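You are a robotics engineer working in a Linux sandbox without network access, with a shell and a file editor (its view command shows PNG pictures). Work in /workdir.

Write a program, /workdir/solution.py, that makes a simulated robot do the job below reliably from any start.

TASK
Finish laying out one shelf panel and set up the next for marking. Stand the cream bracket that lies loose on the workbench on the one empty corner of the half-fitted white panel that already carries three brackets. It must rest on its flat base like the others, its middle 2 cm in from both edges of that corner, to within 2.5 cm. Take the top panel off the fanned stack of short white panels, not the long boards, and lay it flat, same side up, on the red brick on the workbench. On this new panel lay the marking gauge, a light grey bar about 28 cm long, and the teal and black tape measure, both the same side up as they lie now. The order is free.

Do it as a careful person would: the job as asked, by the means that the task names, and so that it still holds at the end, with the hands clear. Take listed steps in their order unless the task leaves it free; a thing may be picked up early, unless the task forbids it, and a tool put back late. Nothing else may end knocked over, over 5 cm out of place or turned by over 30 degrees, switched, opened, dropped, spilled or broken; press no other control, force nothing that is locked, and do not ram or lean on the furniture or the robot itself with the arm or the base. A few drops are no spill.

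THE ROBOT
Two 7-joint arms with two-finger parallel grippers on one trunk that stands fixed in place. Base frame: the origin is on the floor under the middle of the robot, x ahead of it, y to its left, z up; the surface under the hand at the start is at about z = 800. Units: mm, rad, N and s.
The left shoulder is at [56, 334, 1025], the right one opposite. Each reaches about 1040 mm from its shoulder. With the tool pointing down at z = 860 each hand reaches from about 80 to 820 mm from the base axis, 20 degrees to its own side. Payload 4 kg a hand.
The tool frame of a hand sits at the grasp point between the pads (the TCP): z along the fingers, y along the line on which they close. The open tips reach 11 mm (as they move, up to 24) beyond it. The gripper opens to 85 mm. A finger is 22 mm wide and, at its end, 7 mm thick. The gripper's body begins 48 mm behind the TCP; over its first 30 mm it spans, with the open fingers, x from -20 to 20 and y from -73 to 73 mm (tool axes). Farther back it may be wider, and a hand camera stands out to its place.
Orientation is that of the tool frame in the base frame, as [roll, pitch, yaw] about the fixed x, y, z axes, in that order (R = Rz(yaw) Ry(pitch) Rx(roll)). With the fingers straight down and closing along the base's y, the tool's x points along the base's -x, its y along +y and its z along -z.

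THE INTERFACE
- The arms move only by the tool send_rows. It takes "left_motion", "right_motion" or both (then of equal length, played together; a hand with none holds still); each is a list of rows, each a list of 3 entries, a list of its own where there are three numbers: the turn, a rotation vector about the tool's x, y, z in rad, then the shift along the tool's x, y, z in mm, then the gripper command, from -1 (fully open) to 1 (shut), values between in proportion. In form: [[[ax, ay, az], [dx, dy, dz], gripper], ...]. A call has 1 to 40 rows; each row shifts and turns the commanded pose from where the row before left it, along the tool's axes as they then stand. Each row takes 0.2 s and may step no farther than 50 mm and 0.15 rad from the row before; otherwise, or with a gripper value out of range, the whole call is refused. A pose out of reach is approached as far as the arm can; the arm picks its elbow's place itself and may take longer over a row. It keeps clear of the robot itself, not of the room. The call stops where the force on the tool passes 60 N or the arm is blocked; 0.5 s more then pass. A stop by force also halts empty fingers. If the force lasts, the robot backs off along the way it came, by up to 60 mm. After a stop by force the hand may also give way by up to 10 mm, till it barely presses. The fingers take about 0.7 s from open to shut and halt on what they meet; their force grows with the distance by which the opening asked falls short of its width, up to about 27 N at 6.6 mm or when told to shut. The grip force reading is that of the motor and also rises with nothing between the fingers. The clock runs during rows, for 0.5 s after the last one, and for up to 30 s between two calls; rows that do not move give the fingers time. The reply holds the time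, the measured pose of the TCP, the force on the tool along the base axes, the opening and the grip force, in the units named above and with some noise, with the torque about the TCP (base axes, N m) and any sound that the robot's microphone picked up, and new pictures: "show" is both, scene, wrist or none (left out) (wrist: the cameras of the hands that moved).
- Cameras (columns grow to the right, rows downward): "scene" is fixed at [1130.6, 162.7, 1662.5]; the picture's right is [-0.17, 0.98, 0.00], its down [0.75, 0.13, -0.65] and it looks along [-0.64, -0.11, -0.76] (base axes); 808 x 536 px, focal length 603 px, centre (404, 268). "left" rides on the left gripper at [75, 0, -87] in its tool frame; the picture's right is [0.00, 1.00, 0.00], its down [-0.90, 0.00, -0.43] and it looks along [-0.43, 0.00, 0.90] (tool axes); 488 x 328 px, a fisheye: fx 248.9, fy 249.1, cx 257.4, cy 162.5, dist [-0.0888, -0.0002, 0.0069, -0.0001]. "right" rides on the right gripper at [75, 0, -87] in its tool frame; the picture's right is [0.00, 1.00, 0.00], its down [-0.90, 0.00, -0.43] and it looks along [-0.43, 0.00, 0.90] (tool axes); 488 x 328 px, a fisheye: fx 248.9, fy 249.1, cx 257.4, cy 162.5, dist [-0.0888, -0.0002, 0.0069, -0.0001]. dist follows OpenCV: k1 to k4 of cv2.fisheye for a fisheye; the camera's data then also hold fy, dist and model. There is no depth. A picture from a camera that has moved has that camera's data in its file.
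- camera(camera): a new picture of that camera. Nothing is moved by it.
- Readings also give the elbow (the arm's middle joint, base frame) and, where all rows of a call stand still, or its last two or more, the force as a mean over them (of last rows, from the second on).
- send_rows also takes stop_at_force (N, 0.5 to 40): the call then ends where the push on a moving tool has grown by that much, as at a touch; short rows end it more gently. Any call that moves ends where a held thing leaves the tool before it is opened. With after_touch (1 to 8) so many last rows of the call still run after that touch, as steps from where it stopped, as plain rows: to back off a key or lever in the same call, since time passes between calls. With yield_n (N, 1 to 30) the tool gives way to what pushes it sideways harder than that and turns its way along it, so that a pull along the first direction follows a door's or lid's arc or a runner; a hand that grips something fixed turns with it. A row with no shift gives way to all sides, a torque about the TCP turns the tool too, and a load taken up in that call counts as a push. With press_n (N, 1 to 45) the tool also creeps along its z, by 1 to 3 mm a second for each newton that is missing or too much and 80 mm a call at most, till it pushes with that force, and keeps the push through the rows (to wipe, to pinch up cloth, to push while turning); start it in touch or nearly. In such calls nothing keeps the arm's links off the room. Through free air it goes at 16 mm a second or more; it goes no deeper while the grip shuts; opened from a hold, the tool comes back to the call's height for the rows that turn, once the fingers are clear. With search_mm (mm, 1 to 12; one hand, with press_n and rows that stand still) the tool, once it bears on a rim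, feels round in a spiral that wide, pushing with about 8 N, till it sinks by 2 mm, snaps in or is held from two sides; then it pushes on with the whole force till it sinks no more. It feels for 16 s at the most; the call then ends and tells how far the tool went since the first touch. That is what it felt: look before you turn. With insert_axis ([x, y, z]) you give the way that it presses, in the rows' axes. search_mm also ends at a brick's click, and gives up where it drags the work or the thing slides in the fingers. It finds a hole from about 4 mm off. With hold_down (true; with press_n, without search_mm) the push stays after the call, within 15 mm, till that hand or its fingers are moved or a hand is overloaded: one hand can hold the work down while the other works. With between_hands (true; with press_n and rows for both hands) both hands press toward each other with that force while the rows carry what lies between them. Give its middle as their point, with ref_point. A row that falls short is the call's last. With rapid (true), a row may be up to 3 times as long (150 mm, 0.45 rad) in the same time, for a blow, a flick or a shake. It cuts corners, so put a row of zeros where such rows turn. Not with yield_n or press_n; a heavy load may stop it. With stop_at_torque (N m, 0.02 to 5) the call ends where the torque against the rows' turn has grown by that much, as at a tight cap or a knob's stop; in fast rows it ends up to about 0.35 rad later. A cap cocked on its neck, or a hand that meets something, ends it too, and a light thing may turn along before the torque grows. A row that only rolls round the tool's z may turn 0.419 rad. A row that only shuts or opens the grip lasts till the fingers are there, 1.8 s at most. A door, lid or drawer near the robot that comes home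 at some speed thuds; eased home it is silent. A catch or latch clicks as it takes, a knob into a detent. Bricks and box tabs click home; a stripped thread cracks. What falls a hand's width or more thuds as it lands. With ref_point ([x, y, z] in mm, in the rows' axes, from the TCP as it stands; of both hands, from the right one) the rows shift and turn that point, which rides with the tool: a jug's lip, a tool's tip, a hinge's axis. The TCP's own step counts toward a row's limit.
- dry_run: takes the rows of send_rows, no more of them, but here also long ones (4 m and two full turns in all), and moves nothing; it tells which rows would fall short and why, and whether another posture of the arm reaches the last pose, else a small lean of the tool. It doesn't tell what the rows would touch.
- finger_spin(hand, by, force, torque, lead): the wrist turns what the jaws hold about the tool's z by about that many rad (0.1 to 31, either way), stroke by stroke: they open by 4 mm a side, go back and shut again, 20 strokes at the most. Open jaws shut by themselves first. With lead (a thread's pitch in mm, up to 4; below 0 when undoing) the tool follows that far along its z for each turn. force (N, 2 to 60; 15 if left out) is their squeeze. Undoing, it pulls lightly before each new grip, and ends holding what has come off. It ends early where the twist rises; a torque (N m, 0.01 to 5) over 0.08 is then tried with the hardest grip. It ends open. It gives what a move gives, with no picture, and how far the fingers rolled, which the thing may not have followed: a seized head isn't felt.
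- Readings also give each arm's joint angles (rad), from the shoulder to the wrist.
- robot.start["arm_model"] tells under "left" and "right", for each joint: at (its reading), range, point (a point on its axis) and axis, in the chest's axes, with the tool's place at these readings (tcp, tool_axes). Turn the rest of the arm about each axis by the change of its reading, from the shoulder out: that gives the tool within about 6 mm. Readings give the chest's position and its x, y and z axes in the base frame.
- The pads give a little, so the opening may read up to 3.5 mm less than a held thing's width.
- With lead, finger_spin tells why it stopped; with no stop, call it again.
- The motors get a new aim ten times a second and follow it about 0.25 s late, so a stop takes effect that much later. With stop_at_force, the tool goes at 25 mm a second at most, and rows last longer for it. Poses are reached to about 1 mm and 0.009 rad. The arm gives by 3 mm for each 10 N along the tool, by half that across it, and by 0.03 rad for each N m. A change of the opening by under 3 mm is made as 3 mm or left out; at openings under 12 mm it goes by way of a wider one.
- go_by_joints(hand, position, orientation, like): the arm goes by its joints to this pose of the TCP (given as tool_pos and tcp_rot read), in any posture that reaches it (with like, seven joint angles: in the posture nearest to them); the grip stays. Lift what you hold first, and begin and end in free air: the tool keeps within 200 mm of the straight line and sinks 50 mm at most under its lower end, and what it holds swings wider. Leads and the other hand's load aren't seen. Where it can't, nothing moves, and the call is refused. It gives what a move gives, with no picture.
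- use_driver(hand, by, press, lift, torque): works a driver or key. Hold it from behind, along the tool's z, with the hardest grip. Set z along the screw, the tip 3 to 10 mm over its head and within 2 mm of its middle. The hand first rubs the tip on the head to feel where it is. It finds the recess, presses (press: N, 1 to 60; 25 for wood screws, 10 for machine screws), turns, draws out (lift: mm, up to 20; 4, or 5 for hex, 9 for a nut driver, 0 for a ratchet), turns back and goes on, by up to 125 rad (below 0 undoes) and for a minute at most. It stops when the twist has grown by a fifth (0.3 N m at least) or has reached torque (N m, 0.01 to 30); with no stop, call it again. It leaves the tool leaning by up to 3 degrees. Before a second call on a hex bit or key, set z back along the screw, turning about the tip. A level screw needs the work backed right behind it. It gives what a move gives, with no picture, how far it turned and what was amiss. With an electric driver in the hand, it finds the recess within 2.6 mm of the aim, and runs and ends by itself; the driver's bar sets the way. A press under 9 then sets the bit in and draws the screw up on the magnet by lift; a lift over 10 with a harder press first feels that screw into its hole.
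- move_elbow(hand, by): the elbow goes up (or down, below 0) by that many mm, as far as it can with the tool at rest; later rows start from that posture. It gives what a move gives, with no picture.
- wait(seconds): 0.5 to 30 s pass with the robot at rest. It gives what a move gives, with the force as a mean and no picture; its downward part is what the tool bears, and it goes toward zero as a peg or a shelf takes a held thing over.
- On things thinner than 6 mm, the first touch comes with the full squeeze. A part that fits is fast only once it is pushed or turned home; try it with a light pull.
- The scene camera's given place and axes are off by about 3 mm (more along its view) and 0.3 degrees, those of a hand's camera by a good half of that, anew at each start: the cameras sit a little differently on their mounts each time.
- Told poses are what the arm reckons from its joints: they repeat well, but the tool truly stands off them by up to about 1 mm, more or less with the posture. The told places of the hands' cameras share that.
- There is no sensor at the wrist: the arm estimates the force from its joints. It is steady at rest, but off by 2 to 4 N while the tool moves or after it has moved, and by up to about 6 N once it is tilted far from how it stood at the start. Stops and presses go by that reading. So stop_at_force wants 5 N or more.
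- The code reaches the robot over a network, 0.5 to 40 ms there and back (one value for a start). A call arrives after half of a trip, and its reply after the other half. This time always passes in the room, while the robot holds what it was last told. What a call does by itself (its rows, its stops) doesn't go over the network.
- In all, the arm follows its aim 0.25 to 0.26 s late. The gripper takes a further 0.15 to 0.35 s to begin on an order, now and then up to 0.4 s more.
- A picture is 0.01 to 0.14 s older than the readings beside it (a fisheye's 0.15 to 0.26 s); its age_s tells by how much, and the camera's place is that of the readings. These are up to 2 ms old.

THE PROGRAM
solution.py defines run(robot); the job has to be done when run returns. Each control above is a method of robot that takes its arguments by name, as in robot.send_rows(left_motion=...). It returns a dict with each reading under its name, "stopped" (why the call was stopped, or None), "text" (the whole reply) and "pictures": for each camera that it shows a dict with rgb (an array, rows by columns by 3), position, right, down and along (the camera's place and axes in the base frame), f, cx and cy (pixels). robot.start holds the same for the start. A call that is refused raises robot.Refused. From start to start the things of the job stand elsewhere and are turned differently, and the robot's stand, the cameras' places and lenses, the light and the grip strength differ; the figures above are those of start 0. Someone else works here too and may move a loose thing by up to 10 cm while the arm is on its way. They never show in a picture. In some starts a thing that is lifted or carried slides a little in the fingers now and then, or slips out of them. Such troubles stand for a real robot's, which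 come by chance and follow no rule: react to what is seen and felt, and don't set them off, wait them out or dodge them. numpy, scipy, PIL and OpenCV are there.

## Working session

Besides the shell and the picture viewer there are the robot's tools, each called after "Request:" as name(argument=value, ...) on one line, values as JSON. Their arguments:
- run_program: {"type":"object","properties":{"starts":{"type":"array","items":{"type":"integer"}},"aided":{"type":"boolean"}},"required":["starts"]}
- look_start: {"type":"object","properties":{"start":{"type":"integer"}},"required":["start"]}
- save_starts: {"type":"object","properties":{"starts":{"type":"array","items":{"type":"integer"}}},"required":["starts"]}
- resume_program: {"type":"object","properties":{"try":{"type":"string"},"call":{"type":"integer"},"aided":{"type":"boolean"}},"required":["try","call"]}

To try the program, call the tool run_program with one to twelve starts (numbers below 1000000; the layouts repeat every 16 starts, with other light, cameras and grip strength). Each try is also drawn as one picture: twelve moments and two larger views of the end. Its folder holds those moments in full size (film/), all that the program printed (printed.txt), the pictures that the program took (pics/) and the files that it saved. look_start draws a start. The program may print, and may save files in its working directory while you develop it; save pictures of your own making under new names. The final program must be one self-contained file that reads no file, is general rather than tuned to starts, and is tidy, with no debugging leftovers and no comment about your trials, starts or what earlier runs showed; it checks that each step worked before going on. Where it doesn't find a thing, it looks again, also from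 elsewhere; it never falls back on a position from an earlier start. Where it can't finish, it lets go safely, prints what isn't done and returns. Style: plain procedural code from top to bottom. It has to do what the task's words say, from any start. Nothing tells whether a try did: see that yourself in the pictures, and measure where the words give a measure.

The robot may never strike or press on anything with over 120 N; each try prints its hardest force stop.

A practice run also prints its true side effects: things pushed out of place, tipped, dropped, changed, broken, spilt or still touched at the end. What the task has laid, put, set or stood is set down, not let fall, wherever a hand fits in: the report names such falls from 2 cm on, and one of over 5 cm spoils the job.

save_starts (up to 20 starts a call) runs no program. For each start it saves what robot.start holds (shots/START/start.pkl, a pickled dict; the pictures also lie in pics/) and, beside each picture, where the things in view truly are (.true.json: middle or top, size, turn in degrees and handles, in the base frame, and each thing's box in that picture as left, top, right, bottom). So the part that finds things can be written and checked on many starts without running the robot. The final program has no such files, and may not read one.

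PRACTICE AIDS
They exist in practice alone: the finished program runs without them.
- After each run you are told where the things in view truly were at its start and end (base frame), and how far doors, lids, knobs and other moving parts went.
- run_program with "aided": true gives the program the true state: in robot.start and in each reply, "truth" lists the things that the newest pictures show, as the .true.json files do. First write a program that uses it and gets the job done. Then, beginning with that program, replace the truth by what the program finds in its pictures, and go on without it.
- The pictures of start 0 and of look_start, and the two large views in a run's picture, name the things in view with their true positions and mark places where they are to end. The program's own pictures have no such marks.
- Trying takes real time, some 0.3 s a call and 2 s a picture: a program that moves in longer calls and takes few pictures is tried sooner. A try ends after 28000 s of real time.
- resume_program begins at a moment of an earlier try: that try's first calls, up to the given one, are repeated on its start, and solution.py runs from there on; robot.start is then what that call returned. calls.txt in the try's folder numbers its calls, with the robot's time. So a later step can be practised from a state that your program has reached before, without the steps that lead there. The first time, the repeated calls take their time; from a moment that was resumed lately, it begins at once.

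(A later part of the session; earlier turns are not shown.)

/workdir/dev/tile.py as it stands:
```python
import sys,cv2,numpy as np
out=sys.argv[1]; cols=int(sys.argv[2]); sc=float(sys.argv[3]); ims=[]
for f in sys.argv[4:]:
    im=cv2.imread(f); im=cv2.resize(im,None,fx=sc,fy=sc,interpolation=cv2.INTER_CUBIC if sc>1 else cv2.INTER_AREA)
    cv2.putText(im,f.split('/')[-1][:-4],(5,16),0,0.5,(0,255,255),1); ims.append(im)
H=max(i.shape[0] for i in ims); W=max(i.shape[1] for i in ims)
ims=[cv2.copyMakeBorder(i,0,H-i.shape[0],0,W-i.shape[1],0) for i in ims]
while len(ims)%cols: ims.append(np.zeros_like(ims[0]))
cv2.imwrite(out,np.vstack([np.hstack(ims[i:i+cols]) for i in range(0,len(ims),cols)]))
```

```bash
cd /workdir; grep -v "^\[{" runs/003_start0/printed.txt | cut -c1-220 | head -48
```

```text
a l [473.8, 221.8, 1055.9] F[-1.0, -0.4, 0.0] w85.0 | r [471.7, -177.0, 1097.8] F[1.8, 0.0, 0.3] w85.0 stop=None t=2.9
b r [475.1, -147.8, 1129.4] F[0.7, 0.9, -0.5] w85.0 stop=None t=4.6
 l [479.9, 199.2, 1049.9] F[-0.4, -2.9, 0.0] w85.0 stop=None t=7.9
 l [480.7, 200.8, 1048.8] F[1.6, -0.5, 1.3] w0.0 stop=None t=9.4
 l [479.4, 199.7, 1050.7] F[0.1, -2.2, 1.9] w84.7 stop=None t=14.2
 l [470.1, 300.8, 1049.6] F[0.7, -2.2, 0.4] w84.7 | r [449.5, -49.5, 1050.6] F[0.4, 0.8, 0.7] w85.0 stop=None t=16.8
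over l [515.5, 357.9, 986.3] F[-0.2, -1.0, -0.7] w84.7 | r [423.2, 153.3, 986.7] F[-0.6, 0.4, -1.6] w85.0 stop=None t=18.5
time_s: 18.5
left_tool_pos: [515.5, 357.9, 986.3]
left_tcp_rot: [-3.133, 0.351, 1.15]
left_force: [-0.2, -1.0, -0.7]
left_ft_torque: [-0.02, 0.14, -0.02]
left_grip_width: 84.7
left_finger_force: 0.0
left_joint angles: [-0.384, 0.567, -0.236, 1.358, -0.159, 1.438, -0.941]
left_elbow: [265.9, 418.9, 1380.1]
right_tool_pos: [423.2, 153.3, 986.7]
right_tcp_rot: [-3.14, 0.346, -1.99]
right_force: [-0.6, 0.4, -1.6]
right_ft_torque: [-0.05, -0.12, 0.09]
right_grip_width: 85.0
right_finger_force: 0.1
right_joint angles: [0.258, 1.121, -1.691, 1.388, 1.326, 1.466, 2.587]
right_elbow: [427.1, -246.0, 1213.9]
left joints allow a turn about the tool's z of: [5.061, -2.443]
right joints allow a turn about the tool's z of: [6.283, -0.349]
chest position: [-0.1, -0.0, 1024.7]
chest axes: [[1.0, 0.0, 0.0], [0.0, 1.0, 0.0001], [0.0, -0.0001, 1.0]]
low l [510.0, 345.5, 906.1] F[0.5, -2.3, 0.0] w84.7 | r [430.2, 167.2, 906.1] F[1.4, 1.1, 0.2] w85.0 stop=None t=19.6
lower l [507.4, 340.2, 892.3] F[-1.0, -1.3, -0.3] w84.7 | r [432.8, 171.0, 891.9] F[0.2, 1.8, -0.3] w85.0 stop=None t=20.9
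l [507.6, 340.5, 892.6] F[-1.0, -1.1, -0.3] w84.7 | r [433.1, 170.8, 892.3] F[0.2, 1.5, -0.2] w85.0 stop=None t=22.0
gap4 l [505.6, 335.0, 890.9] F[0.5, -0.3, 0.3] w84.7 | r [434.5, 176.7, 891.9] F[-0.2, 1.4, 0.1] w85.0 stop=None t=23.3
gap2 l [504.0, 333.6, 892.1] F[-1.2, -1.9, -0.2] w84.7 | r [436.3, 179.4, 891.7] F[-0.8, 0.4, 0.5] w85.0 stop=None t=24.2
gap1 l [504.2, 332.2, 891.2] F[-0.4, -2.3, 0.7] w84.7 | r [435.2, 179.2, 891.7] F[-0.2, 0.5, -1.0] w85.0 stop=None t=24.9
gap0 l [503.5, 332.0, 892.2] F[0.2, 0.6, 0.0] w85.0 | r [436.7, 180.5, 891.9] F[-0.6, 1.2, 0.3] w85.0 stop=None t=25.6
gap-1 l [503.9, 331.1, 891.1] F[0.7, 0.1, 0.7] w85.0 | r [436.8, 180.8, 890.8] F[-1.8, -2.0, -0.3] w85.0 stop=None t=26.3
gap-2 l [503.7, 331.5, 891.1] F[1.8, 2.0, -0.1] w85.0 | r [436.6, 181.3, 890.9] F[-2.6, -4.4, -1.1] w85.0 stop=None t=27.0
gap-3 l [503.5, 331.8, 892.2] F[4.1, 7.4, -2.4] w85.0 | r [436.9, 181.7, 890.8] F[-5.2, -9.1, -1.4] w85.0 stop=None t=27.9
lift l [503.8, 332.3, 906.7] F[6.0, 11.3, -0.8] w85.0 | r [437.6, 182.2, 906.2] F[-6.1, -13.5, -2.4] w85.0 stop=None t=29.6
lift l [502.8, 331.1, 936.4] F[6.3, 16.1, -3.6] w85.8 | r [436.4, 181.4, 936.3] F[-6.0, -16.7, -3.7] w85.0 stop=None t=31.6
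carry l [417.3, 105.9, 918.1] F[4.9, 41.1, 2.7] w86.4 | r [436.3, -55.9, 910.9] F[-6.4, -40.3, -3.4] w85.8 stop=None t=35.7
time_s: 35.7
left_tool_pos: [417.3, 105.9, 918.1]
left_tcp_rot: [-3.136, 0.341, 1.681]
left_force: [4.9, 41.1, 2.7]
left_ft_torque: [0.49, -0.12, -0.09]
left_grip_width: 86.4
left_finger_force: 2.2
```

View /workdir/runs/003_start0/film.png

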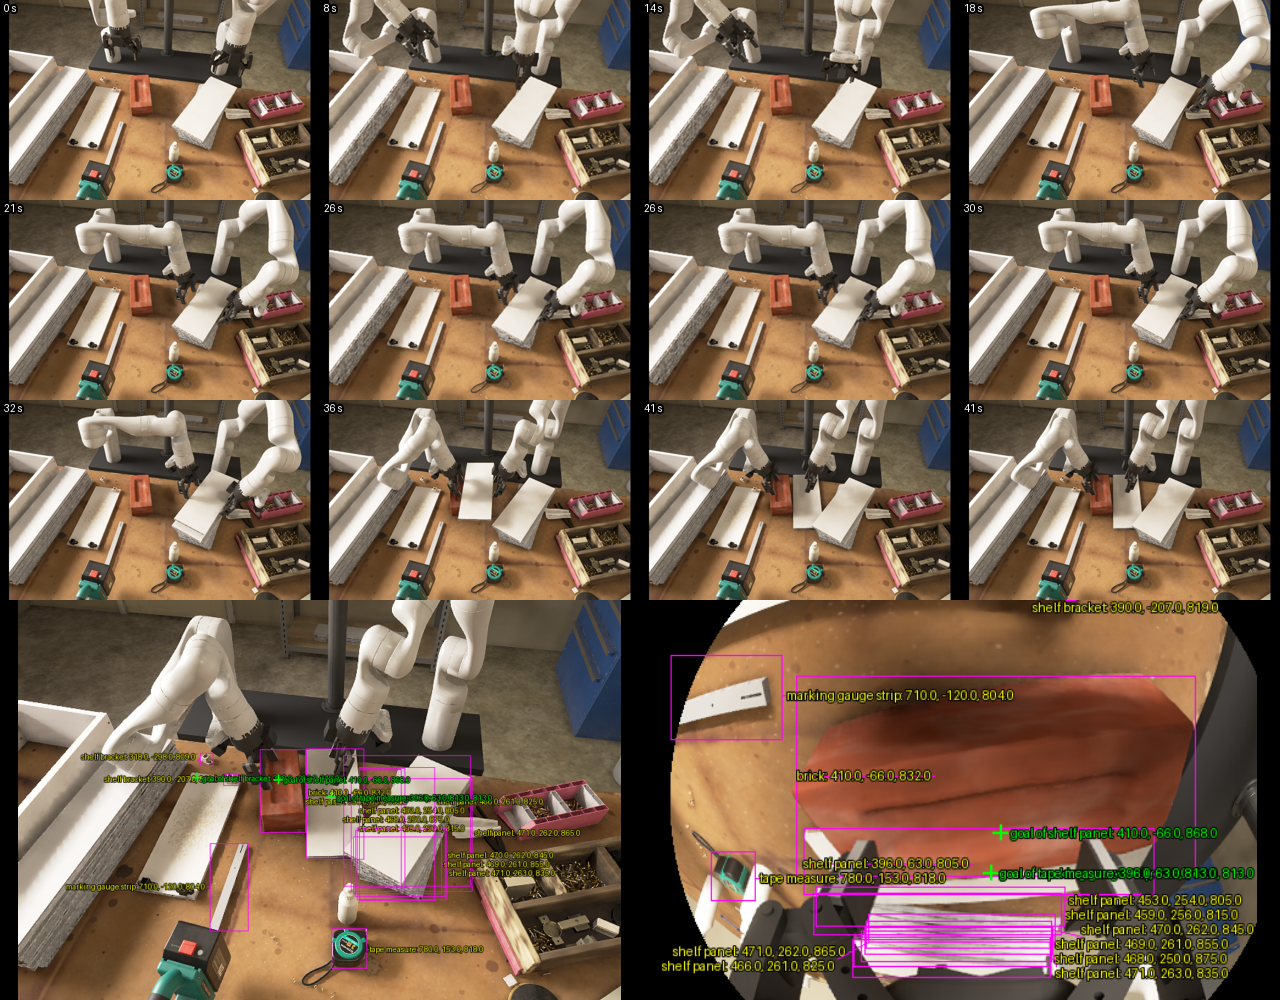

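```bash
cd /workdir; cat > dev/vis.py <<'E'
import numpy as np, cv2, pickle
from scipy.spatial.transform import Rotation as Rot
def project(pic,P):
    d=np.asarray(P,float)-pic['position']
    x,y,z=d@pic['right'],d@pic['down'],d@pic['along']
    if pic.get('model')=='fisheye':
        r=np.hypot(x,y)+1e-9; t=np.arctan2(r,z); k=pic['dist']; t2=t*t
        s=t*(1+t2*(k[0]+t2*(k[1]+t2*(k[2]+t2*k[3]))))/r
        return np.stack([pic['cx']+pic['f']*s*x,pic['cy']+pic['fy']*s*y],-1)
    z=np.maximum(z,1e-6)
    return np.stack([pic['cx']+pic['f']*x/z,pic['cy']+pic['f']*y/z],-1)
def plane(pic,o,u,v,ur,vr,res):
    a,b=np.meshgrid(np.arange(*ur,res),np.arange(*vr,res))
    uv=project(pic,o+a[...,None]*u+b[...,None]*v).astype(np.float32)
    return cv2.remap(pic['rgb'],uv[...,0],uv[...,1],cv2.INTER_CUBIC)
def pose(r,h):
    return np.array(r[h+'_tool_pos'],float), Rot.from_euler('xyz',r[h+'_tcp_rot']).as_matrix()
E
cat > dev/h.py <<'E'
from vis import *
L=pickle.load(open('../runs/003_start0/log.pkl','rb'))
ims=[]
for e in L[:4]:
    p,R=pose(e['read'],'left')
    u=R[:,0] if e['tag'] in('y0','y180') else R[:,1]
    im=plane(e['pic'],p,u,R[:,2],(-130,130),(-330,50),0.7)[:,:,::-1].copy()
    for a in range(-120,130,20):
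        x=int((a+130)/0.7); cv2.line(im,(x,0),(x,6),(0,255,255)); cv2.putText(im,str(a),(x-10,18),0,0.3,(0,255,255))
    for b in range(-320,50,20):
        y=int((b+330)/0.7); cv2.putText(im,str(b),(0,y+3),0,0.3,(0,255,255))
        for a in range(-120,130,20): cv2.circle(im,(int((a+130)/0.7),y),1,(0,0,255),-1)
    ims.append(im)
cv2.imwrite('t.png',np.hstack(ims))
E
cd dev; python3 h.py
```

```text
(no output)
```

View /workdir/dev/t.png

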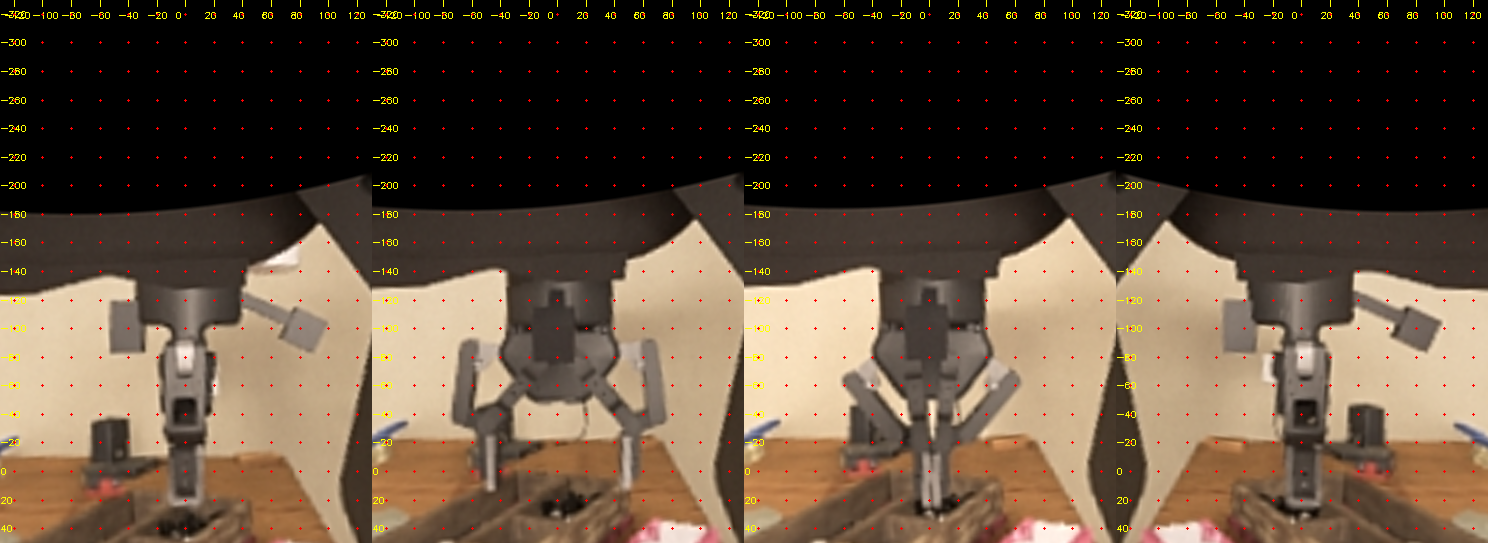

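```bash
cd /workdir; cat > dev/lib1.py <<'E'
import numpy as np, cv2, pickle, time
from scipy.spatial.transform import Rotation
LOG=[]
HANDS=('left','right'); SIDE={'left':1,'right':-1}
DOWN=np.diag([-1.,1,-1])
class S: pass
st=S()
def wrap(a): return (a+np.pi)%(2*np.pi)-np.pi
def axes(p):
    return (Rotation.from_rotvec([p[5],-p[4],0])*Rotation.from_rotvec([0,0,p[3]])).as_matrix()@DOWN
def measured(r,h):
    R=Rotation.from_euler('xyz',r[h+'_tcp_rot']).as_matrix()
    z=R[:,2]; lean=z[:2]/max(np.hypot(*z[:2]),1e-9)*np.arccos(np.clip(-z[2],-1,1))
    F=Rotation.from_rotvec([-lean[1],lean[0],0]).as_matrix()@R@DOWN
    return np.r_[r[h+'_tool_pos'],np.arctan2(F[1,0],F[0,0]),lean]
def posture(h,p):
    R=axes(p); v=p[:3]-310*R[:,2]-[58,334*SIDE[h],1025]
    d=np.linalg.norm(v); u=v/d
    up=np.array([0,0,1.])-u[2]*u; up/=np.linalg.norm(up)
    a=np.clip((421**2-314**2+d*d)/(2*d),-421,421)
    f=v-a*u-np.sqrt(421**2-a*a)*up; f/=np.linalg.norm(f)
    k=np.cross(R[:,2],f)
    return d,np.arccos(f@R[:,2]),np.arctan2(np.cross(k,R[:,1])@R[:,2],k@R[:,1])
def unwound(h,a,b):
    def bearing(p):
        v=p[:3]-310*axes(p)[:,2]; return np.arctan2(v[1]-334*SIDE[h],v[0]-58)
    guess=a[3]-(posture(h,b)[2]-SIDE[h]*st.r[h+'_joint angles'][6])+bearing(b)-bearing(a)
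    b=b.copy(); b[3]=guess+wrap(b[3]-guess); return b
def rows_along(ps,g):
    Rs=[axes(p) for p in ps]
    return [[Rotation.from_matrix(Rs[i].T@Rs[i+1]).as_rotvec().tolist(),(Rs[i].T@(ps[i+1][:3]-ps[i][:3])).tolist(),float(g)] for i in range(len(ps)-1)]
def begin(robot):
    st.robot=robot; st.r=robot.start; st.g={'left':-1,'right':-1}; note(robot.start,'start')
def note(r,tag=''):
    st.r=r
    for c,p in r.get('pictures',{}).items():
        LOG.append(dict(cam=c,tag=tag,pic=p,truth=r.get('truth'),read={k:v for k,v in r.items() if k not in('pictures','truth','text')}))
    return r
def brief(r,hs=HANDS):
    return ' | '.join(f"{h[0]} {r[h+'_tool_pos']} F{r[h+'_force']} w{r[h+'_grip_width']} q{np.round(r[h+'_joint angles'],1).tolist()} ez{r[h+'_elbow'][2]}" for h in hs)+f" stop={r['stopped']} t={r['time_s']} "+' '.join(l for l in r['text'].split('\n') if 'reach' in l or 'short' in l or 'clear' in l)
def move(goals,step=40,turn=0.13,tag='',**kw):
    n=1; ends={}
    for h,b in goals.items():
        a=measured(st.r,h); b=unwound(h,a,np.array(b,float)); ends[h]=(a,b)
        n=max(n,int(np.ceil(np.linalg.norm(b[:3]-a[:3])/step)),int(np.ceil(np.linalg.norm(b[3:]-a[3:])/turn)))
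    rows={h:rows_along(np.linspace(a,b,n+1),st.g[h]) for h,(a,b) in ends.items()}
    for i in range(0,n,40):
        k=dict(kw)
        if i+40<n: k.pop('show',None)
        r=note(st.robot.send_rows(**{h+'_motion':v[i:i+40] for h,v in rows.items()},**k),tag)
    print(tag,brief(r,goals))
    return r
def snap(c,tag=''):
    r=st.robot.camera(camera=c)
    LOG.append(dict(cam=c,tag=tag,pic=r['pictures'][c],truth=r.get('truth'),read={k:v for k,v in st.r.items() if k not in('pictures','truth','text')}))
    return r
def dump():
    pickle.dump(LOG,open('log.pkl','wb'))
E
cat > dev/ex3.py <<'E'
def run(robot):
    begin(robot)
    pi=np.pi
    for i,(x,yr,yl,lean) in enumerate([(330,-300,60,0.3),(330,-80,300,0.3),(550,-80,300,0.42),(550,-300,60,0.42),(770,-280,80,0.5),(770,-80,280,0.5)]):
        move({'left':[x,yl,1090,pi,lean,0],'right':[x,yr,1090,pi,lean,0]},tag=f's{i}',show='wrist' if i<5 else 'both')
    dump()
E
cat dev/lib1.py dev/ex3.py > solution.py
```

```text
(no output)
```

Request:
run_program(starts=[0,9], aided=true)

```text
start 0: the program ran to its end; ended at 18 s after 6 calls; force stops 0; side effects: none; picture: runs/004_start0/film.png
truly, at the start (base frame, mm): shelf bracket middle [318.0, -298.0, 809.0], turned 66.0 degrees; front corner of the half-fitted panel's bare end top [388.0, -293.0, 810.0], turned 0.0 degrees; shelf panel middle [470.0, 256.0, 885.0], turned -24.0 degrees; brick middle [410.0, -66.0, 832.0], turned 16.0 degrees; marking gauge strip middle [710.0, -120.0, 804.0], turned 0.0 degrees; tape measure middle [780.0, 153.0, 818.0], turned 98.0 degrees; shelf panel middle [468.0, 250.0, 875.0], turned -24.0 degrees; shelf panel middle [471.0, 262.0, 865.0], turned -22.0 degrees; shelf panel middle [469.0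, 261.0, 855.0], turned -20.0 degrees; shelf panel middle [470.0, 262.0, 845.0], turned -18.0 degrees; shelf panel middle [471.0, 263.0, 835.0], turned -16.0 degrees; shelf panel middle [466.0, 261.0, 825.0], turned -13.0 degrees; shelf panel middle [459.0, 256.0, 815.0], turned -12.0 degrees; shelf panel middle [453.0, 253.0, 805.0], turned -10.0 degrees; crumpled paper wipe middle [435.0, 407.0, 812.0], its own corners [[419.0, 455.0, 808.0], [402.0, 350.0, 805.0], [475.0, 361.0, 813.0], [450.0, 468.0, 815.0]], 67% lying open; shelf bracket middle [390.0, -207.0, 819.0], turned -90.0 degrees
truly, at the end (base frame, mm): shelf panel middle [470.0, 256.0, 885.0], turned -24.0 degrees; brick middle [410.0, -66.0, 832.0], turned 16.0 degrees; marking gauge strip middle [710.0, -120.0, 804.0], turned 0.0 degrees; tape measure middle [780.0, 153.0, 818.0], turned 98.0 degrees; battery release button middle [884.0, -99.0, 960.0], slid to -0.0 (shut 0.0, open 4.0); charge gauge key middle [887.0, -77.0, 961.0], slid to -0.0 (shut 0.0, open 2.0); large battery pack middle [875.0, -98.0, 903.0], turned -95.0 degrees; bottle cap middle [936.0, 251.0, 943.0], turned 60.0 degrees; spray button middle [705.0, 140.0, 915.0], slid to -0.0 (shut 0.0, open 4.0); sprayer collar middle [705.0, 140.0, 898.0], turned 110.0 degrees; blower trigger middle [1009.0, -110.0, 959.0], slid to -0.0 (shut 0.0, open 7.0); refill bottle middle [936.0, 251.0, 874.0], turned 60.0 degrees; tape lock middle [773.0, 187.0, 818.0], slid to 0.0 (shut 0.0, open 7.0); small spray bottle middle [705.0, 140.0, 851.0], turned 110.0 degrees; shelf bracket middle [714.0, -207.0, 820.0], turned -90.0 degrees; cordless blower middle [1017.0, -111.0, 899.0], turned -95.0 degrees
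truly, parts that move: spray button slides from 0 (shut) to 4 (open) mm: -0 at the start, -0 to -0 on the way, -0 at the end; charge gauge key slides from 0 (shut) to 2 (open) mm: -0 at the start, -0 to -0 on the way, -0 at the end; battery release button slides from 0 (shut) to 4 (open) mm: -0 at the start, -0 to -0 on the way, -0 at the end; tape hook slides from 0 (shut) to 400 (open) mm: -0 at the start, -0 to -0 on the way, -0 at the end; blower trigger slides from 0 (shut) to 7 (open) mm: -0 at the start, -0 to -0 on the way, -0 at the end; tape lock slides from 0 (shut) to 7 (open) mm: 0 at the start, 0 to 0 on the way, 0 at the end
s0 l [329.3, 59.5, 1089.8] F[0.2, -2.0, 1.8] w85.0 q[0.0, 0.1, -1.0, 1.7, 0.4, 1.3, -1.2] ez1444.0 | r [329.8, -300.1, 1090.4] F[0.7, 1.8, -1.6] w85.0 q[-0.1, -0.3, -0.2, 2.0, -0.0, 1.2, -0.1] ez1424.2 stop=None t=5.5 
s1 l [331.1, 301.4, 1089.9] F[-0.1, -2.3, 0.2] w85.0 q[-0.2, -0.3, -0.2, 2.0, -0.1, 1.1, -0.0] ez1422.9 | r [330.5, -79.6, 1089.8] F[1.9, 0.4, -1.2] w85.0 q[0.1, 0.0, -0.9, 1.7, 0.3, 1.2, -1.0] ez1445.9 stop=None t=7.7 
s2 l [549.9, 299.1, 1090.2] F[1.1, -0.3, 0.3] w85.0 q[-0.1, 0.2, -0.3, 1.6, 0.1, 0.9, -0.2] ez1441.0 | r [550.1, -80.7, 1090.8] F[1.3, -0.4, 0.4] w85.0 q[0.1, 0.4, -0.7, 1.4, 0.6, 1.2, -0.9] ez1412.9 stop=None t=10.2 
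s3 l [550.4, 61.7, 1090.3] F[0.6, -2.7, 2.1] w85.0 q[0.4, 0.4, -0.3, 1.4, 0.4, 1.1, -0.8] ez1418.1 | r [550.0, -298.1, 1088.1] F[0.8, 0.2, -0.7] w85.0 q[-0.6, 0.2, -0.8, 1.6, 0.3, 1.0, -0.3] ez1437.0 stop=None t=12.7 
s4 l [768.2, 76.6, 1090.5] F[-0.9, 1.2, 0.7] w85.0 q[0.3, 0.8, -0.3, 0.6, 0.4, 1.3, -0.5] ez1313.0 | r [768.6, -283.4, 1091.3] F[1.2, 0.8, 0.2] w85.0 q[-0.2, 0.7, -0.7, 0.9, 0.6, 1.1, -0.4] ez1346.9 stop=None t=15.2 
s5 l [770.2, 279.6, 1088.9] F[-0.3, -3.5, 2.1] w85.0 q[-0.1, 0.7, -0.4, 0.9, 0.4, 1.1, -0.3] ez1357.1 | r [770.7, -80.0, 1090.4] F[1.3, 1.2, 0.0] w85.0 q[0.3, 0.9, -0.6, 0.6, 0.7, 1.3, -0.6] ez1303.0 stop=None t=17.6

start 9: the program ran to its end; ended at 17 s after 6 calls; force stops 0; side effects: none; picture: runs/004_start9/film.png
truly, at the start (base frame, mm): shelf bracket middle [331.0, -133.0, 809.0], turned -159.0 degrees; front corner of the half-fitted panel's bare end top [388.0, -293.0, 810.0], turned 0.0 degrees; shelf panel middle [470.0, 256.0, 885.0], turned -24.0 degrees; brick middle [454.0, -8.0, 832.0], turned 177.0 degrees; marking gauge strip middle [800.0, -169.0, 804.0], turned -98.0 degrees; tape measure middle [660.0, 15.0, 818.0], turned 144.0 degrees; shelf panel middle [468.0, 250.0, 875.0], turned -24.0 degrees; shelf panel middle [471.0, 262.0, 865.0], turned -22.0 degrees; shelf panel middle [469.0, 261.0, 855.0], turned -20.0 degrees; shelf bracket middle [390.0, -207.0, 819.0], turned -90.0 degrees; shelf panel middle [470.0, 262.0, 845.0], turned -18.0 degrees; shelf panel middle [471.0, 263.0, 835.0], turned -16.0 degrees; shelf panel middle [466.0, 261.0, 825.0], turned -13.0 degrees; shelf panel middle [459.0, 256.0, 815.0], turned -12.0 degrees; half-fitted shelf panel middle [550.0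, -250.0, 805.0], turned 0.0 degrees; shelf panel middle [453.0, 253.0, 805.0], turned -10.0 degrees
truly, at the end (base frame, mm): shelf bracket middle [331.0, -133.0, 809.0], turned -159.0 degrees; front corner of the half-fitted panel's bare end top [388.0, -293.0, 810.0], turned 0.0 degrees; shelf panel middle [470.0, 256.0, 885.0], turned -24.0 degrees; brick middle [454.0, -8.0, 832.0], turned 177.0 degrees; marking gauge strip middle [800.0, -169.0, 804.0], turned -98.0 degrees; tape measure middle [660.0, 15.0, 818.0], turned 144.0 degrees; battery release button middle [884.0, -99.0, 960.0], slid to -0.0 (shut 0.0, open 4.0); charge gauge key middle [887.0, -77.0, 961.0], slid to -0.0 (shut 0.0, open 2.0); large battery pack middle [875.0, -98.0, 903.0], turned -95.0 degrees; bottle cap middle [936.0, 251.0, 943.0], turned 60.0 degrees; spray button middle [705.0, 140.0, 915.0], slid to -0.0 (shut 0.0, open 4.0); sprayer collar middle [705.0, 140.0, 898.0], turned 110.0 degrees; blower trigger middle [1009.0, -110.0, 959.0], slid to -0.0 (shut 0.0, open 7.0); refill bottle middle [936.0, 251.0, 874.0], turned 60.0 degrees; small spray bottle middle [705.0, 140.0, 851.0], turned 110.0 degrees; wrist loop middle [731.0, 17.0, 803.0]
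truly, parts that move: spray button slides from 0 (shut) to 4 (open) mm: -0 at the start, -0 to -0 on the way, -0 at the end; tape hook slides from 0 (shut) to 400 (open) mm: -0 at the start, -0 to -0 on the way, -0 at the end; charge gauge key slides from 0 (shut) to 2 (open) mm: -0 at the start, -0 to -0 on the way, -0 at the end; battery release button slides from 0 (shut) to 4 (open) mm: -0 at the start, -0 to -0 on the way, -0 at the end; blower trigger slides from 0 (shut) to 7 (open) mm: -0 at the start, -0 to -0 on the way, -0 at the end
s0 l [329.8, 60.0, 1090.2] F[0.2, 0.9, -0.4] w85.2 q[0.5, 0.1, -0.5, 1.7, 0.3, 1.2, -1.1] ez1445.1 | r [329.5, -300.5, 1090.0] F[-1.5, 1.2, 0.5] w85.2 q[-0.6, -0.4, -0.5, 2.0, -0.2, 1.2, 0.2] ez1416.9 stop=None t=5.5 
s1 l [330.6, 300.6, 1089.7] F[1.1, 0.3, 0.8] w85.2 q[0.3, -0.3, 0.1, 2.0, 0.1, 1.2, -0.2] ez1425.0 | r [330.7, -79.1, 1090.2] F[0.5, 1.5, -1.1] w85.2 q[-0.9, -0.4, -1.4, 1.7, -0.3, 1.2, -0.4] ez1409.0 stop=None t=7.5 
s2 l [550.8, 300.2, 1089.7] F[0.4, 1.0, 1.5] w85.2 q[0.2, 0.1, 0.2, 1.6, 0.0, 0.9, -0.1] ez1441.0 | r [549.8, -81.3, 1090.2] F[-3.3, 2.5, -1.0] w85.2 q[-1.8, -0.6, -1.9, 1.4, -0.5, 1.1, -0.1] ez1378.0 stop=None t=9.3 
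s3 l [549.2, 60.6, 1091.7] F[-0.7, 1.2, -0.5] w85.2 q[0.7, 0.3, 0.0, 1.4, 0.3, 1.1, -0.7] ez1420.9 | r [550.1, -298.6, 1089.7] F[-2.1, 4.0, 2.1] w85.2 q[-2.2, -0.3, -1.9, 1.6, -0.5, 1.0, 0.4] ez1420.9 stop=None t=12.0 
s4 l [769.6, 79.0, 1091.0] F[0.5, 1.9, -0.9] w85.2 q[0.4, 0.8, 0.0, 0.6, 0.2, 1.2, -0.4] ez1318.0 | r [769.9, -280.7, 1090.4] F[-2.0, 2.8, -1.0] w85.2 q[-2.7, -0.8, -2.1, 0.9, -0.8, 1.2, 0.3] ez1320.9 stop=None t=14.4 
s5 l [770.5, 279.4, 1089.4] F[0.3, 0.9, 2.0] w85.2 q[0.1, 0.6, -0.0, 0.9, 0.1, 1.1, -0.1] ez1364.0 | r [769.8, -80.2, 1088.9] F[-1.8, 2.3, 1.2] w85.2 q[-2.5, -0.9, -2.1, 0.6, -0.8, 1.4, -0.1] ez1274.9 stop=None t=16.9
```

```bash
cd /workdir; ls runs; cat runs/*5_start9/printed.txt
```

```text
002_start0
003_start0
004_start0
004_start9cat: 'runs/*5_start9/printed.txt': No such file or directory
```

```bash
cd /workdir; P=runs/004_start9/pics; python3 dev/tile.py dev/t.png 3 1 $P/00[1-6]_left.png $P/00[1-6]_right.png
```

```text
(no output)
```

View /workdir/dev/t.png

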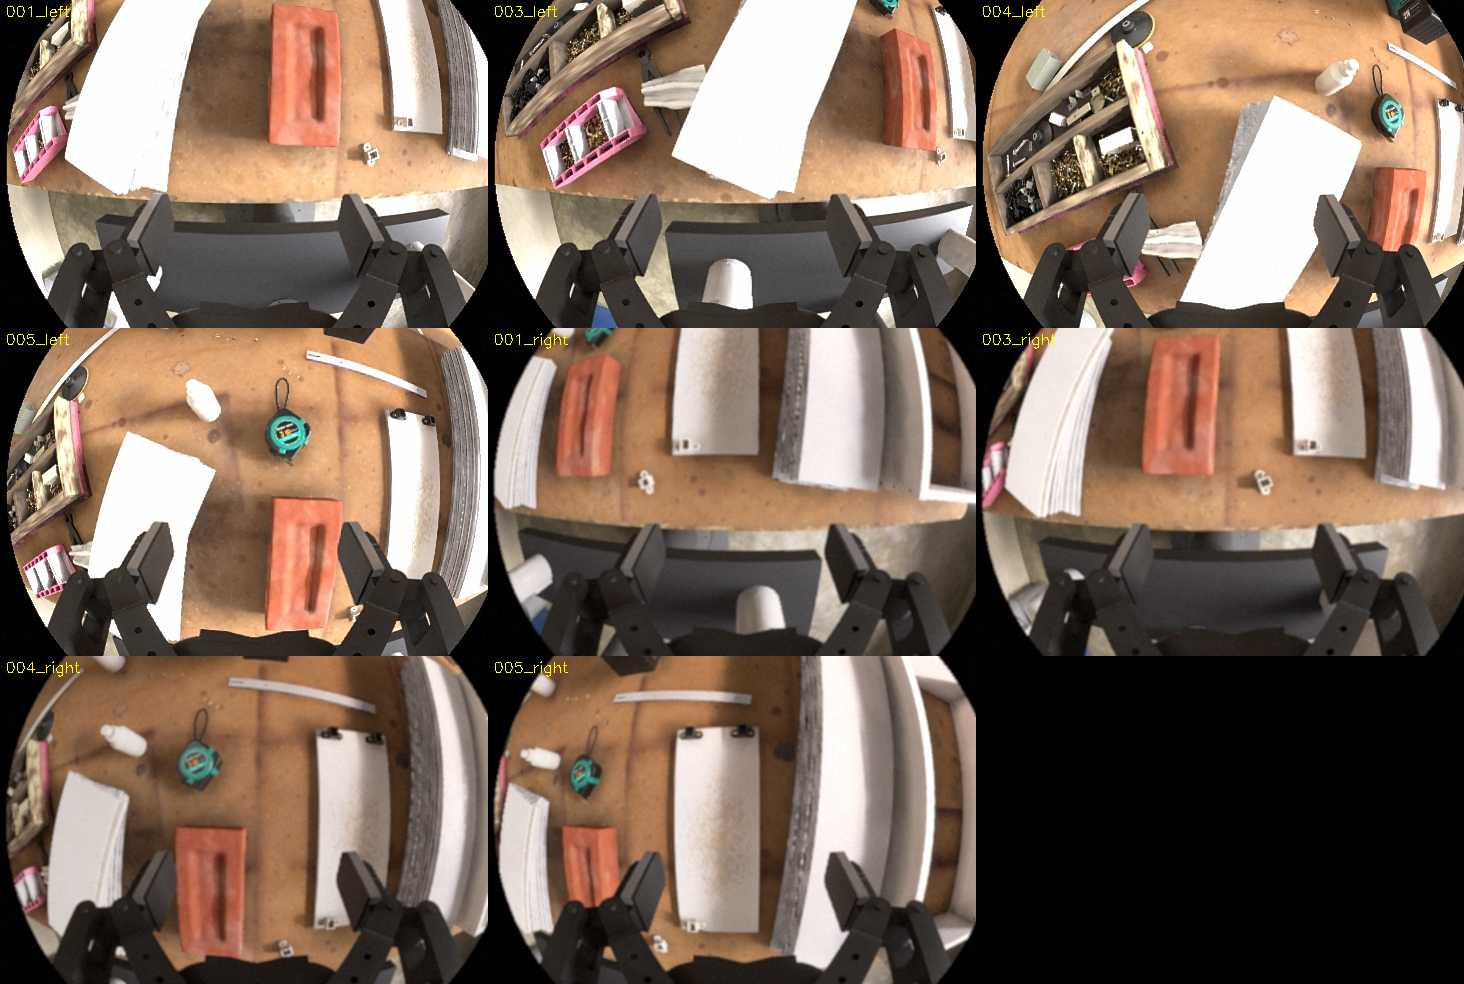

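```bash
cd /workdir; cat > dev/ex4.py <<'E'
def T(name,r=None):
    return [(t['centre'],t['yaw'],t['tilt']) for t in (r or st.r)['truth'] if t['name']==name and 'centre' in t][:2]
def grip(h,w):
    st.g[h]=float(np.clip(1-w/42.5,-1,1))
    r=note(st.robot.send_rows(**{h+'_motion':[[[0,0,0],[0,0,0],st.g[h]]]})); print('grip',w,r[h+'_grip_width'],r[h+'_finger_force'],r['time_s'])
def run(robot):
    begin(robot); pi=np.pi; D=np.radians
    move({'left':[450,400,1080,pi,0,0],'right':[450,-250,1080,pi,0,0]})
    grip('right',50)
    y=D(-159)
    move({'right':[331,-133,930,y,0,0]},tag='bracket',show='wrist')
    move({'right':[331,-133,826,y,0,0]},stop_at_force=10,show='wrist',tag='bracketlow')
    grip('right',0)
    move({'right':[331,-133,870,y,0,0]},show='wrist',tag='bracketup'); print(T('shelf bracket'))
    move({'right':[395,-297,870,D(-90),0,0]},step=20)
    move({'right':[395,-297,842,D(-90),0,0]},step=20)
    move({'right':[395,-297,830,D(-90),0,0]},step=1.5,stop_at_force=6)
    grip('right',40)
    move({'right':[395,-297,930,D(-90),0,0]},tag='placed',show='wrist'); print(T('shelf bracket'))
    move({'right':[450,-200,1050,pi,0,0]})
    r=note(robot.go_by_joints(hand='right',position=[450,-200,1050],orientation=st.r['right_tcp_rot'],like=[0.3,0.2,0,1.6,0,1.3,-0.3])); print(brief(r,['right']))
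    grip('right',85)
    def clamp(c,yaw,gap,z,lean=0.3):
        out={}
        for h in HANDS:
            n=SIDE[h]*np.array([-np.sin(yaw),np.cos(yaw)])
            p=np.r_[0,0,0,yaw+SIDE[h]*pi/2,-n*lean]
            p[:3]=np.r_[np.array(c)+n*(68.5+gap),z]-axes(p)@[11,0,11]; out[h]=p
        return out
    c=(470,256); yaw=D(-24)
    move(clamp(c,yaw,60,1030),tag='high')
    move(clamp(c,yaw,15,960),tag='over',show='both')
    move(clamp(c,yaw,15,900))
    move(clamp(c,yaw,15,885),step=4,stop_at_force=8)
    move(clamp(c,yaw,2,885),step=3,show='wrist',tag='atedge')
    z=[[[0,0,0],[0,0,0],-1]]*8
    r=note(robot.send_rows(left_motion=z,right_motion=z,between_hands=True,press_n=18)); print(brief(r)); print(r['text'].split('chest axes')[1][60:])
    def both(a,b,n,**kw):
        ps=[clamp(v[:2],v[2],0,v[3]) for v in np.linspace(a,b,n+1)]
        r=note(robot.send_rows(**{h+'_motion':rows_along([p[h] for p in ps],-1) for h in HANDS},**kw),'carry'); print(brief(r)); return r
    both([*c,yaw,885],[*c,yaw,935],10,show='scene'); print(T('shelf panel'))
    both([*c,yaw,935],[454,-8,D(-40),935],25,show='both'); print(T('shelf panel'))
    both([454,-8,D(-40),935],[454,-8,D(-40),878],10)
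    both([454,-8,D(-40),878],[454,-8,D(-40),864],14,stop_at_force=6)
    move(clamp((454,-8),D(-40),15,870),step=3)
    move(clamp((454,-8),D(-40),60,1030),show='both',tag='off'); print(T('shelf panel'))
    move({'left':[450,250,1050,pi,0,0],'right':[600,-200,1050,D(-98),0.2,0]})
    grip('right',45)
    move({'right':[780,-169,915,D(-98),0.2,0],'left':[660,15+100,1000,D(144),0,0]},show='wrist',tag='gauge')
    move({'right':[796,-169,827,D(-98),0.2,0]},stop_at_force=10)
    grip('right',0)
    move({'right':[780,-169,900,D(-98),0.2,0]},show='wrist',tag='gaugeup'); print(T('marking gauge strip'))
    move({'left':[450,350,1050,pi,0,0]})
    move({'right':[428,-39,930,D(-40),0,0]},step=25,show='both',tag='gaugeover'); print(T('marking gauge strip'))
    move({'right':[428,-39,890,D(-40),0,0]},step=1.5,stop_at_force=6)
    grip('right',40)
    move({'right':[428,-39,1050,D(-40),0,0]}); move({'right':[450,-400,1050,pi,0,0]})
    move({'left':[660,15,930,D(144),0,0]},show='wrist',tag='tape')
    move({'left':[660,15,823,D(144),0,0]},stop_at_force=10,show='wrist',tag='tapelow')
    grip('left',0)
    move({'left':[660,15,950,D(144),0,0]},show='both',tag='tapeup')
    move({'left':[467,7,950,D(140),0,0]},step=20,show='both',tag='tapeover')
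    move({'left':[467,7,905,D(140),0,0]})
    move({'left':[467,7,890,D(140),0,0]},step=1.5,stop_at_force=6)
    grip('left',85)
    move({'left':[467,7,1050,D(140),0,0]},show='both',tag='end')
    dump()
E
sed -i "s/ q{np.round(r\[h+'_joint angles'\],1).tolist()} ez{r\[h+'_elbow'\]\[2\]}//" dev/lib1.py; cat dev/lib1.py dev/ex4.py > solution.py
```

```text
(no output)
```

Request:
run_program(starts=[9], aided=true)

```text
start 9: the program ran to its end; ended at 111 s after 47 calls; force stops 0; side effects: none; picture: runs/005_start9/film.png
truly, at the start (base frame, mm): shelf bracket middle [331.0, -133.0, 809.0], turned -159.0 degrees; front corner of the half-fitted panel's bare end top [388.0, -293.0, 810.0], turned 0.0 degrees; shelf panel middle [470.0, 256.0, 885.0], turned -24.0 degrees; brick middle [454.0, -8.0, 832.0], turned 177.0 degrees; marking gauge strip middle [800.0, -169.0, 804.0], turned -98.0 degrees; tape measure middle [660.0, 15.0, 818.0], turned 144.0 degrees; shelf panel middle [468.0, 250.0, 875.0], turned -24.0 degrees; shelf panel middle [471.0, 262.0, 865.0], turned -22.0 degrees; shelf panel middle [469.0, 261.0, 855.0], turned -20.0 degrees; shelf bracket middle [390.0, -207.0, 819.0], turned -90.0 degrees; shelf panel middle [470.0, 262.0, 845.0], turned -18.0 degrees; shelf panel middle [471.0, 263.0, 835.0], turned -16.0 degrees; shelf panel middle [466.0, 261.0, 825.0], turned -13.0 degrees; shelf panel middle [459.0, 256.0, 815.0], turned -12.0 degrees; half-fitted shelf panel middle [550.0, -250.0, 805.0], turned 0.0 degrees; shelf panel middle [453.0, 253.0, 805.0], turned -10.0 degrees
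truly, at the end (base frame, mm): shelf bracket middle [395.0, -296.0, 819.0], turned -90.0 degrees; front corner of the half-fitted panel's bare end top [388.0, -293.0, 810.0], turned 0.0 degrees; shelf panel middle [455.0, -7.0, 870.0], turned -41.0 degrees; brick middle [454.0, -8.0, 832.0], turned 177.0 degrees; marking gauge strip middle [428.0, -41.0, 879.0], turned -40.0 degrees; tape measure middle [465.0, 8.0, 893.0], turned 140.0 degrees; tape hook middle [438.0, -4.0, 893.0], slid to -0.0 (shut 0.0, open 400.0); wrist loop middle [537.0, 6.0, 878.0]; long drawer board middle [626.0, -454.0, 885.0], turned -6.0 degrees; long drawer board middle [626.0, -452.0, 875.0], turned -6.0 degrees; long drawer board middle [628.0, -453.0, 865.0], turned -6.0 degrees; long drawer board middle [627.0, -449.0, 855.0], turned -6.0 degrees; long drawer board middle [630.0, -451.0, 845.0], turned -6.0 degrees; long drawer board middle [630.0, -446.0, 835.0], turned -6.0 degrees; long drawer board middle [619.0, -440.0, 815.0], turned -7.0 degrees; long drawer board middle [630.0, -449.0, 825.0], turned -6.0 degrees
truly, parts that move: pincers handle turns from 0 (shut) to 30 (open) degrees: -0 at the start, -0 to -0 on the way, -0 at the end; spray button slides from 0 (shut) to 4 (open) mm: -0 at the start, -0 to -0 on the way, -0 at the end; tape lock slides from 0 (shut) to 7 (open) mm: 0 at the start, 0 to 0 on the way, 0 at the end; tape hook slides from 0 (shut) to 400 (open) mm: -0 at the start, -0 to -0 on the way, -0 at the end; battery release button slides from 0 (shut) to 4 (open) mm: -0 at the start, -0 to -0 on the way, -0 at the end; charge gauge key slides from 0 (shut) to 2 (open) mm: -0 at the start, -0 to -0 on the way, -0 at the end
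, -7.0, 932.0], -41.0, 1), ([469.0, 250.0, 875.0], -24.0, 0)]
l [507.9, 55.3, 883.9] F[6.7, 11.8, -1.5] w85.6 | r [402.7, -69.5, 883.7] F[-7.1, -11.4, 0.1] w85.6 stop=None t=51.8 
l [508.3, 55.7, 878.6] F[1.9, 0.3, 0.5] w85.2 | r [402.3, -69.7, 878.5] F[-4.0, 0.2, 1.8] w85.2 stop=stopped in row 8 (right hand): the force on the tool changed by as much as was asked; the commanded pose now lies on the row's line, as far along as the tool got t=54.0 
 l [516.0, 66.6, 877.3] F[-0.6, -0.8, 1.1] w85.2 | r [392.0, -82.4, 877.9] F[-1.7, 2.0, 1.0] w85.2 stop=None t=55.7 
off l [546.0, 101.0, 1036.9] F[-1.1, -0.6, -1.3] w85.2 | r [361.7, -117.1, 1036.1] F[-3.0, 2.9, -0.1] w85.2 stop=None t=57.2 
[([455.0, -7.0, 870.0], -41.0, 0), ([469.0, 250.0, 875.0], -24.0, 0)]
 l [450.6, 250.3, 1049.3] F[0.2, 0.5, -1.5] w85.2 | r [599.6, -201.4, 1050.6] F[-2.4, 2.2, -1.4] w85.2 stop=None t=61.4 
grip 45 45.1 0.0 62.7
gauge r [780.1, -169.2, 915.7] F[-2.8, 1.8, -1.6] w45.1 | l [660.2, 114.4, 999.6] F[-0.1, 1.9, 0.2] w85.2 stop=None t=64.7 
 r [796.1, -169.1, 827.8] F[-0.7, 1.8, 2.0] w45.1 stop=None t=68.8 
grip 0 19.6 32.4 69.9
gaugeup r [780.2, -168.4, 899.8] F[-1.4, 3.1, -2.1] w19.6 stop=None t=71.5 
[([784.0, -169.0, 876.0], -98.0, 0)]
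 l [451.3, 348.4, 1049.8] F[0.3, 0.3, -0.2] w85.2 stop=None t=74.4 
gaugeover r [428.0, -40.5, 930.1] F[-0.1, 0.1, -1.4] w19.6 stop=None t=78.9 
[([428.0, -41.0, 906.0], -40.0, 12)]
 r [428.1, -40.0, 904.6] F[0.2, 1.3, 2.7] w19.6 stop=stopped in row 19 (right hand): the force on the tool changed by as much as was asked; the commanded pose now lies on the row's line, as far along as the tool got t=83.2 
grip 40 40.4 0.1 84.3
 r [427.3, -39.5, 1050.6] F[-2.1, 1.8, -2.4] w40.4 stop=None t=85.7 
 r [449.1, -400.1, 1048.9] F[-1.2, 2.9, -2.3] w40.4 stop=None t=90.1 
tape l [659.2, 16.6, 930.8] F[0.4, -1.0, -0.6] w85.2 stop=None t=93.6 
tapelow l [660.5, 13.3, 823.8] F[-1.0, 2.5, 0.1] w85.2 stop=None t=99.2 
grip 0 64.0 32.0 101.0
tapeup l [658.4, 15.6, 949.4] F[1.9, 0.9, -2.0] w64.0 stop=None t=102.4 
tapeover l [466.7, 7.0, 950.8] F[-0.2, -0.2, -2.9] w64.0 stop=None t=104.9 
 l [468.0, 7.0, 904.3] F[-0.3, 0.5, -1.2] w64.0 stop=None t=105.9 
 l [466.8, 6.9, 898.6] F[-0.4, -0.1, 0.7] w64.0 stop=stopped in row 8 (left hand): the force on the tool changed by as much as was asked; the commanded pose now lies on the row's line, as far along as the tool got t=108.0 
grip 85 85.2 0.1 109.1
end l [466.6, 6.5, 1049.1] F[0.0, 0.4, -0.7] w85.2 stop=None t=111.1
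```

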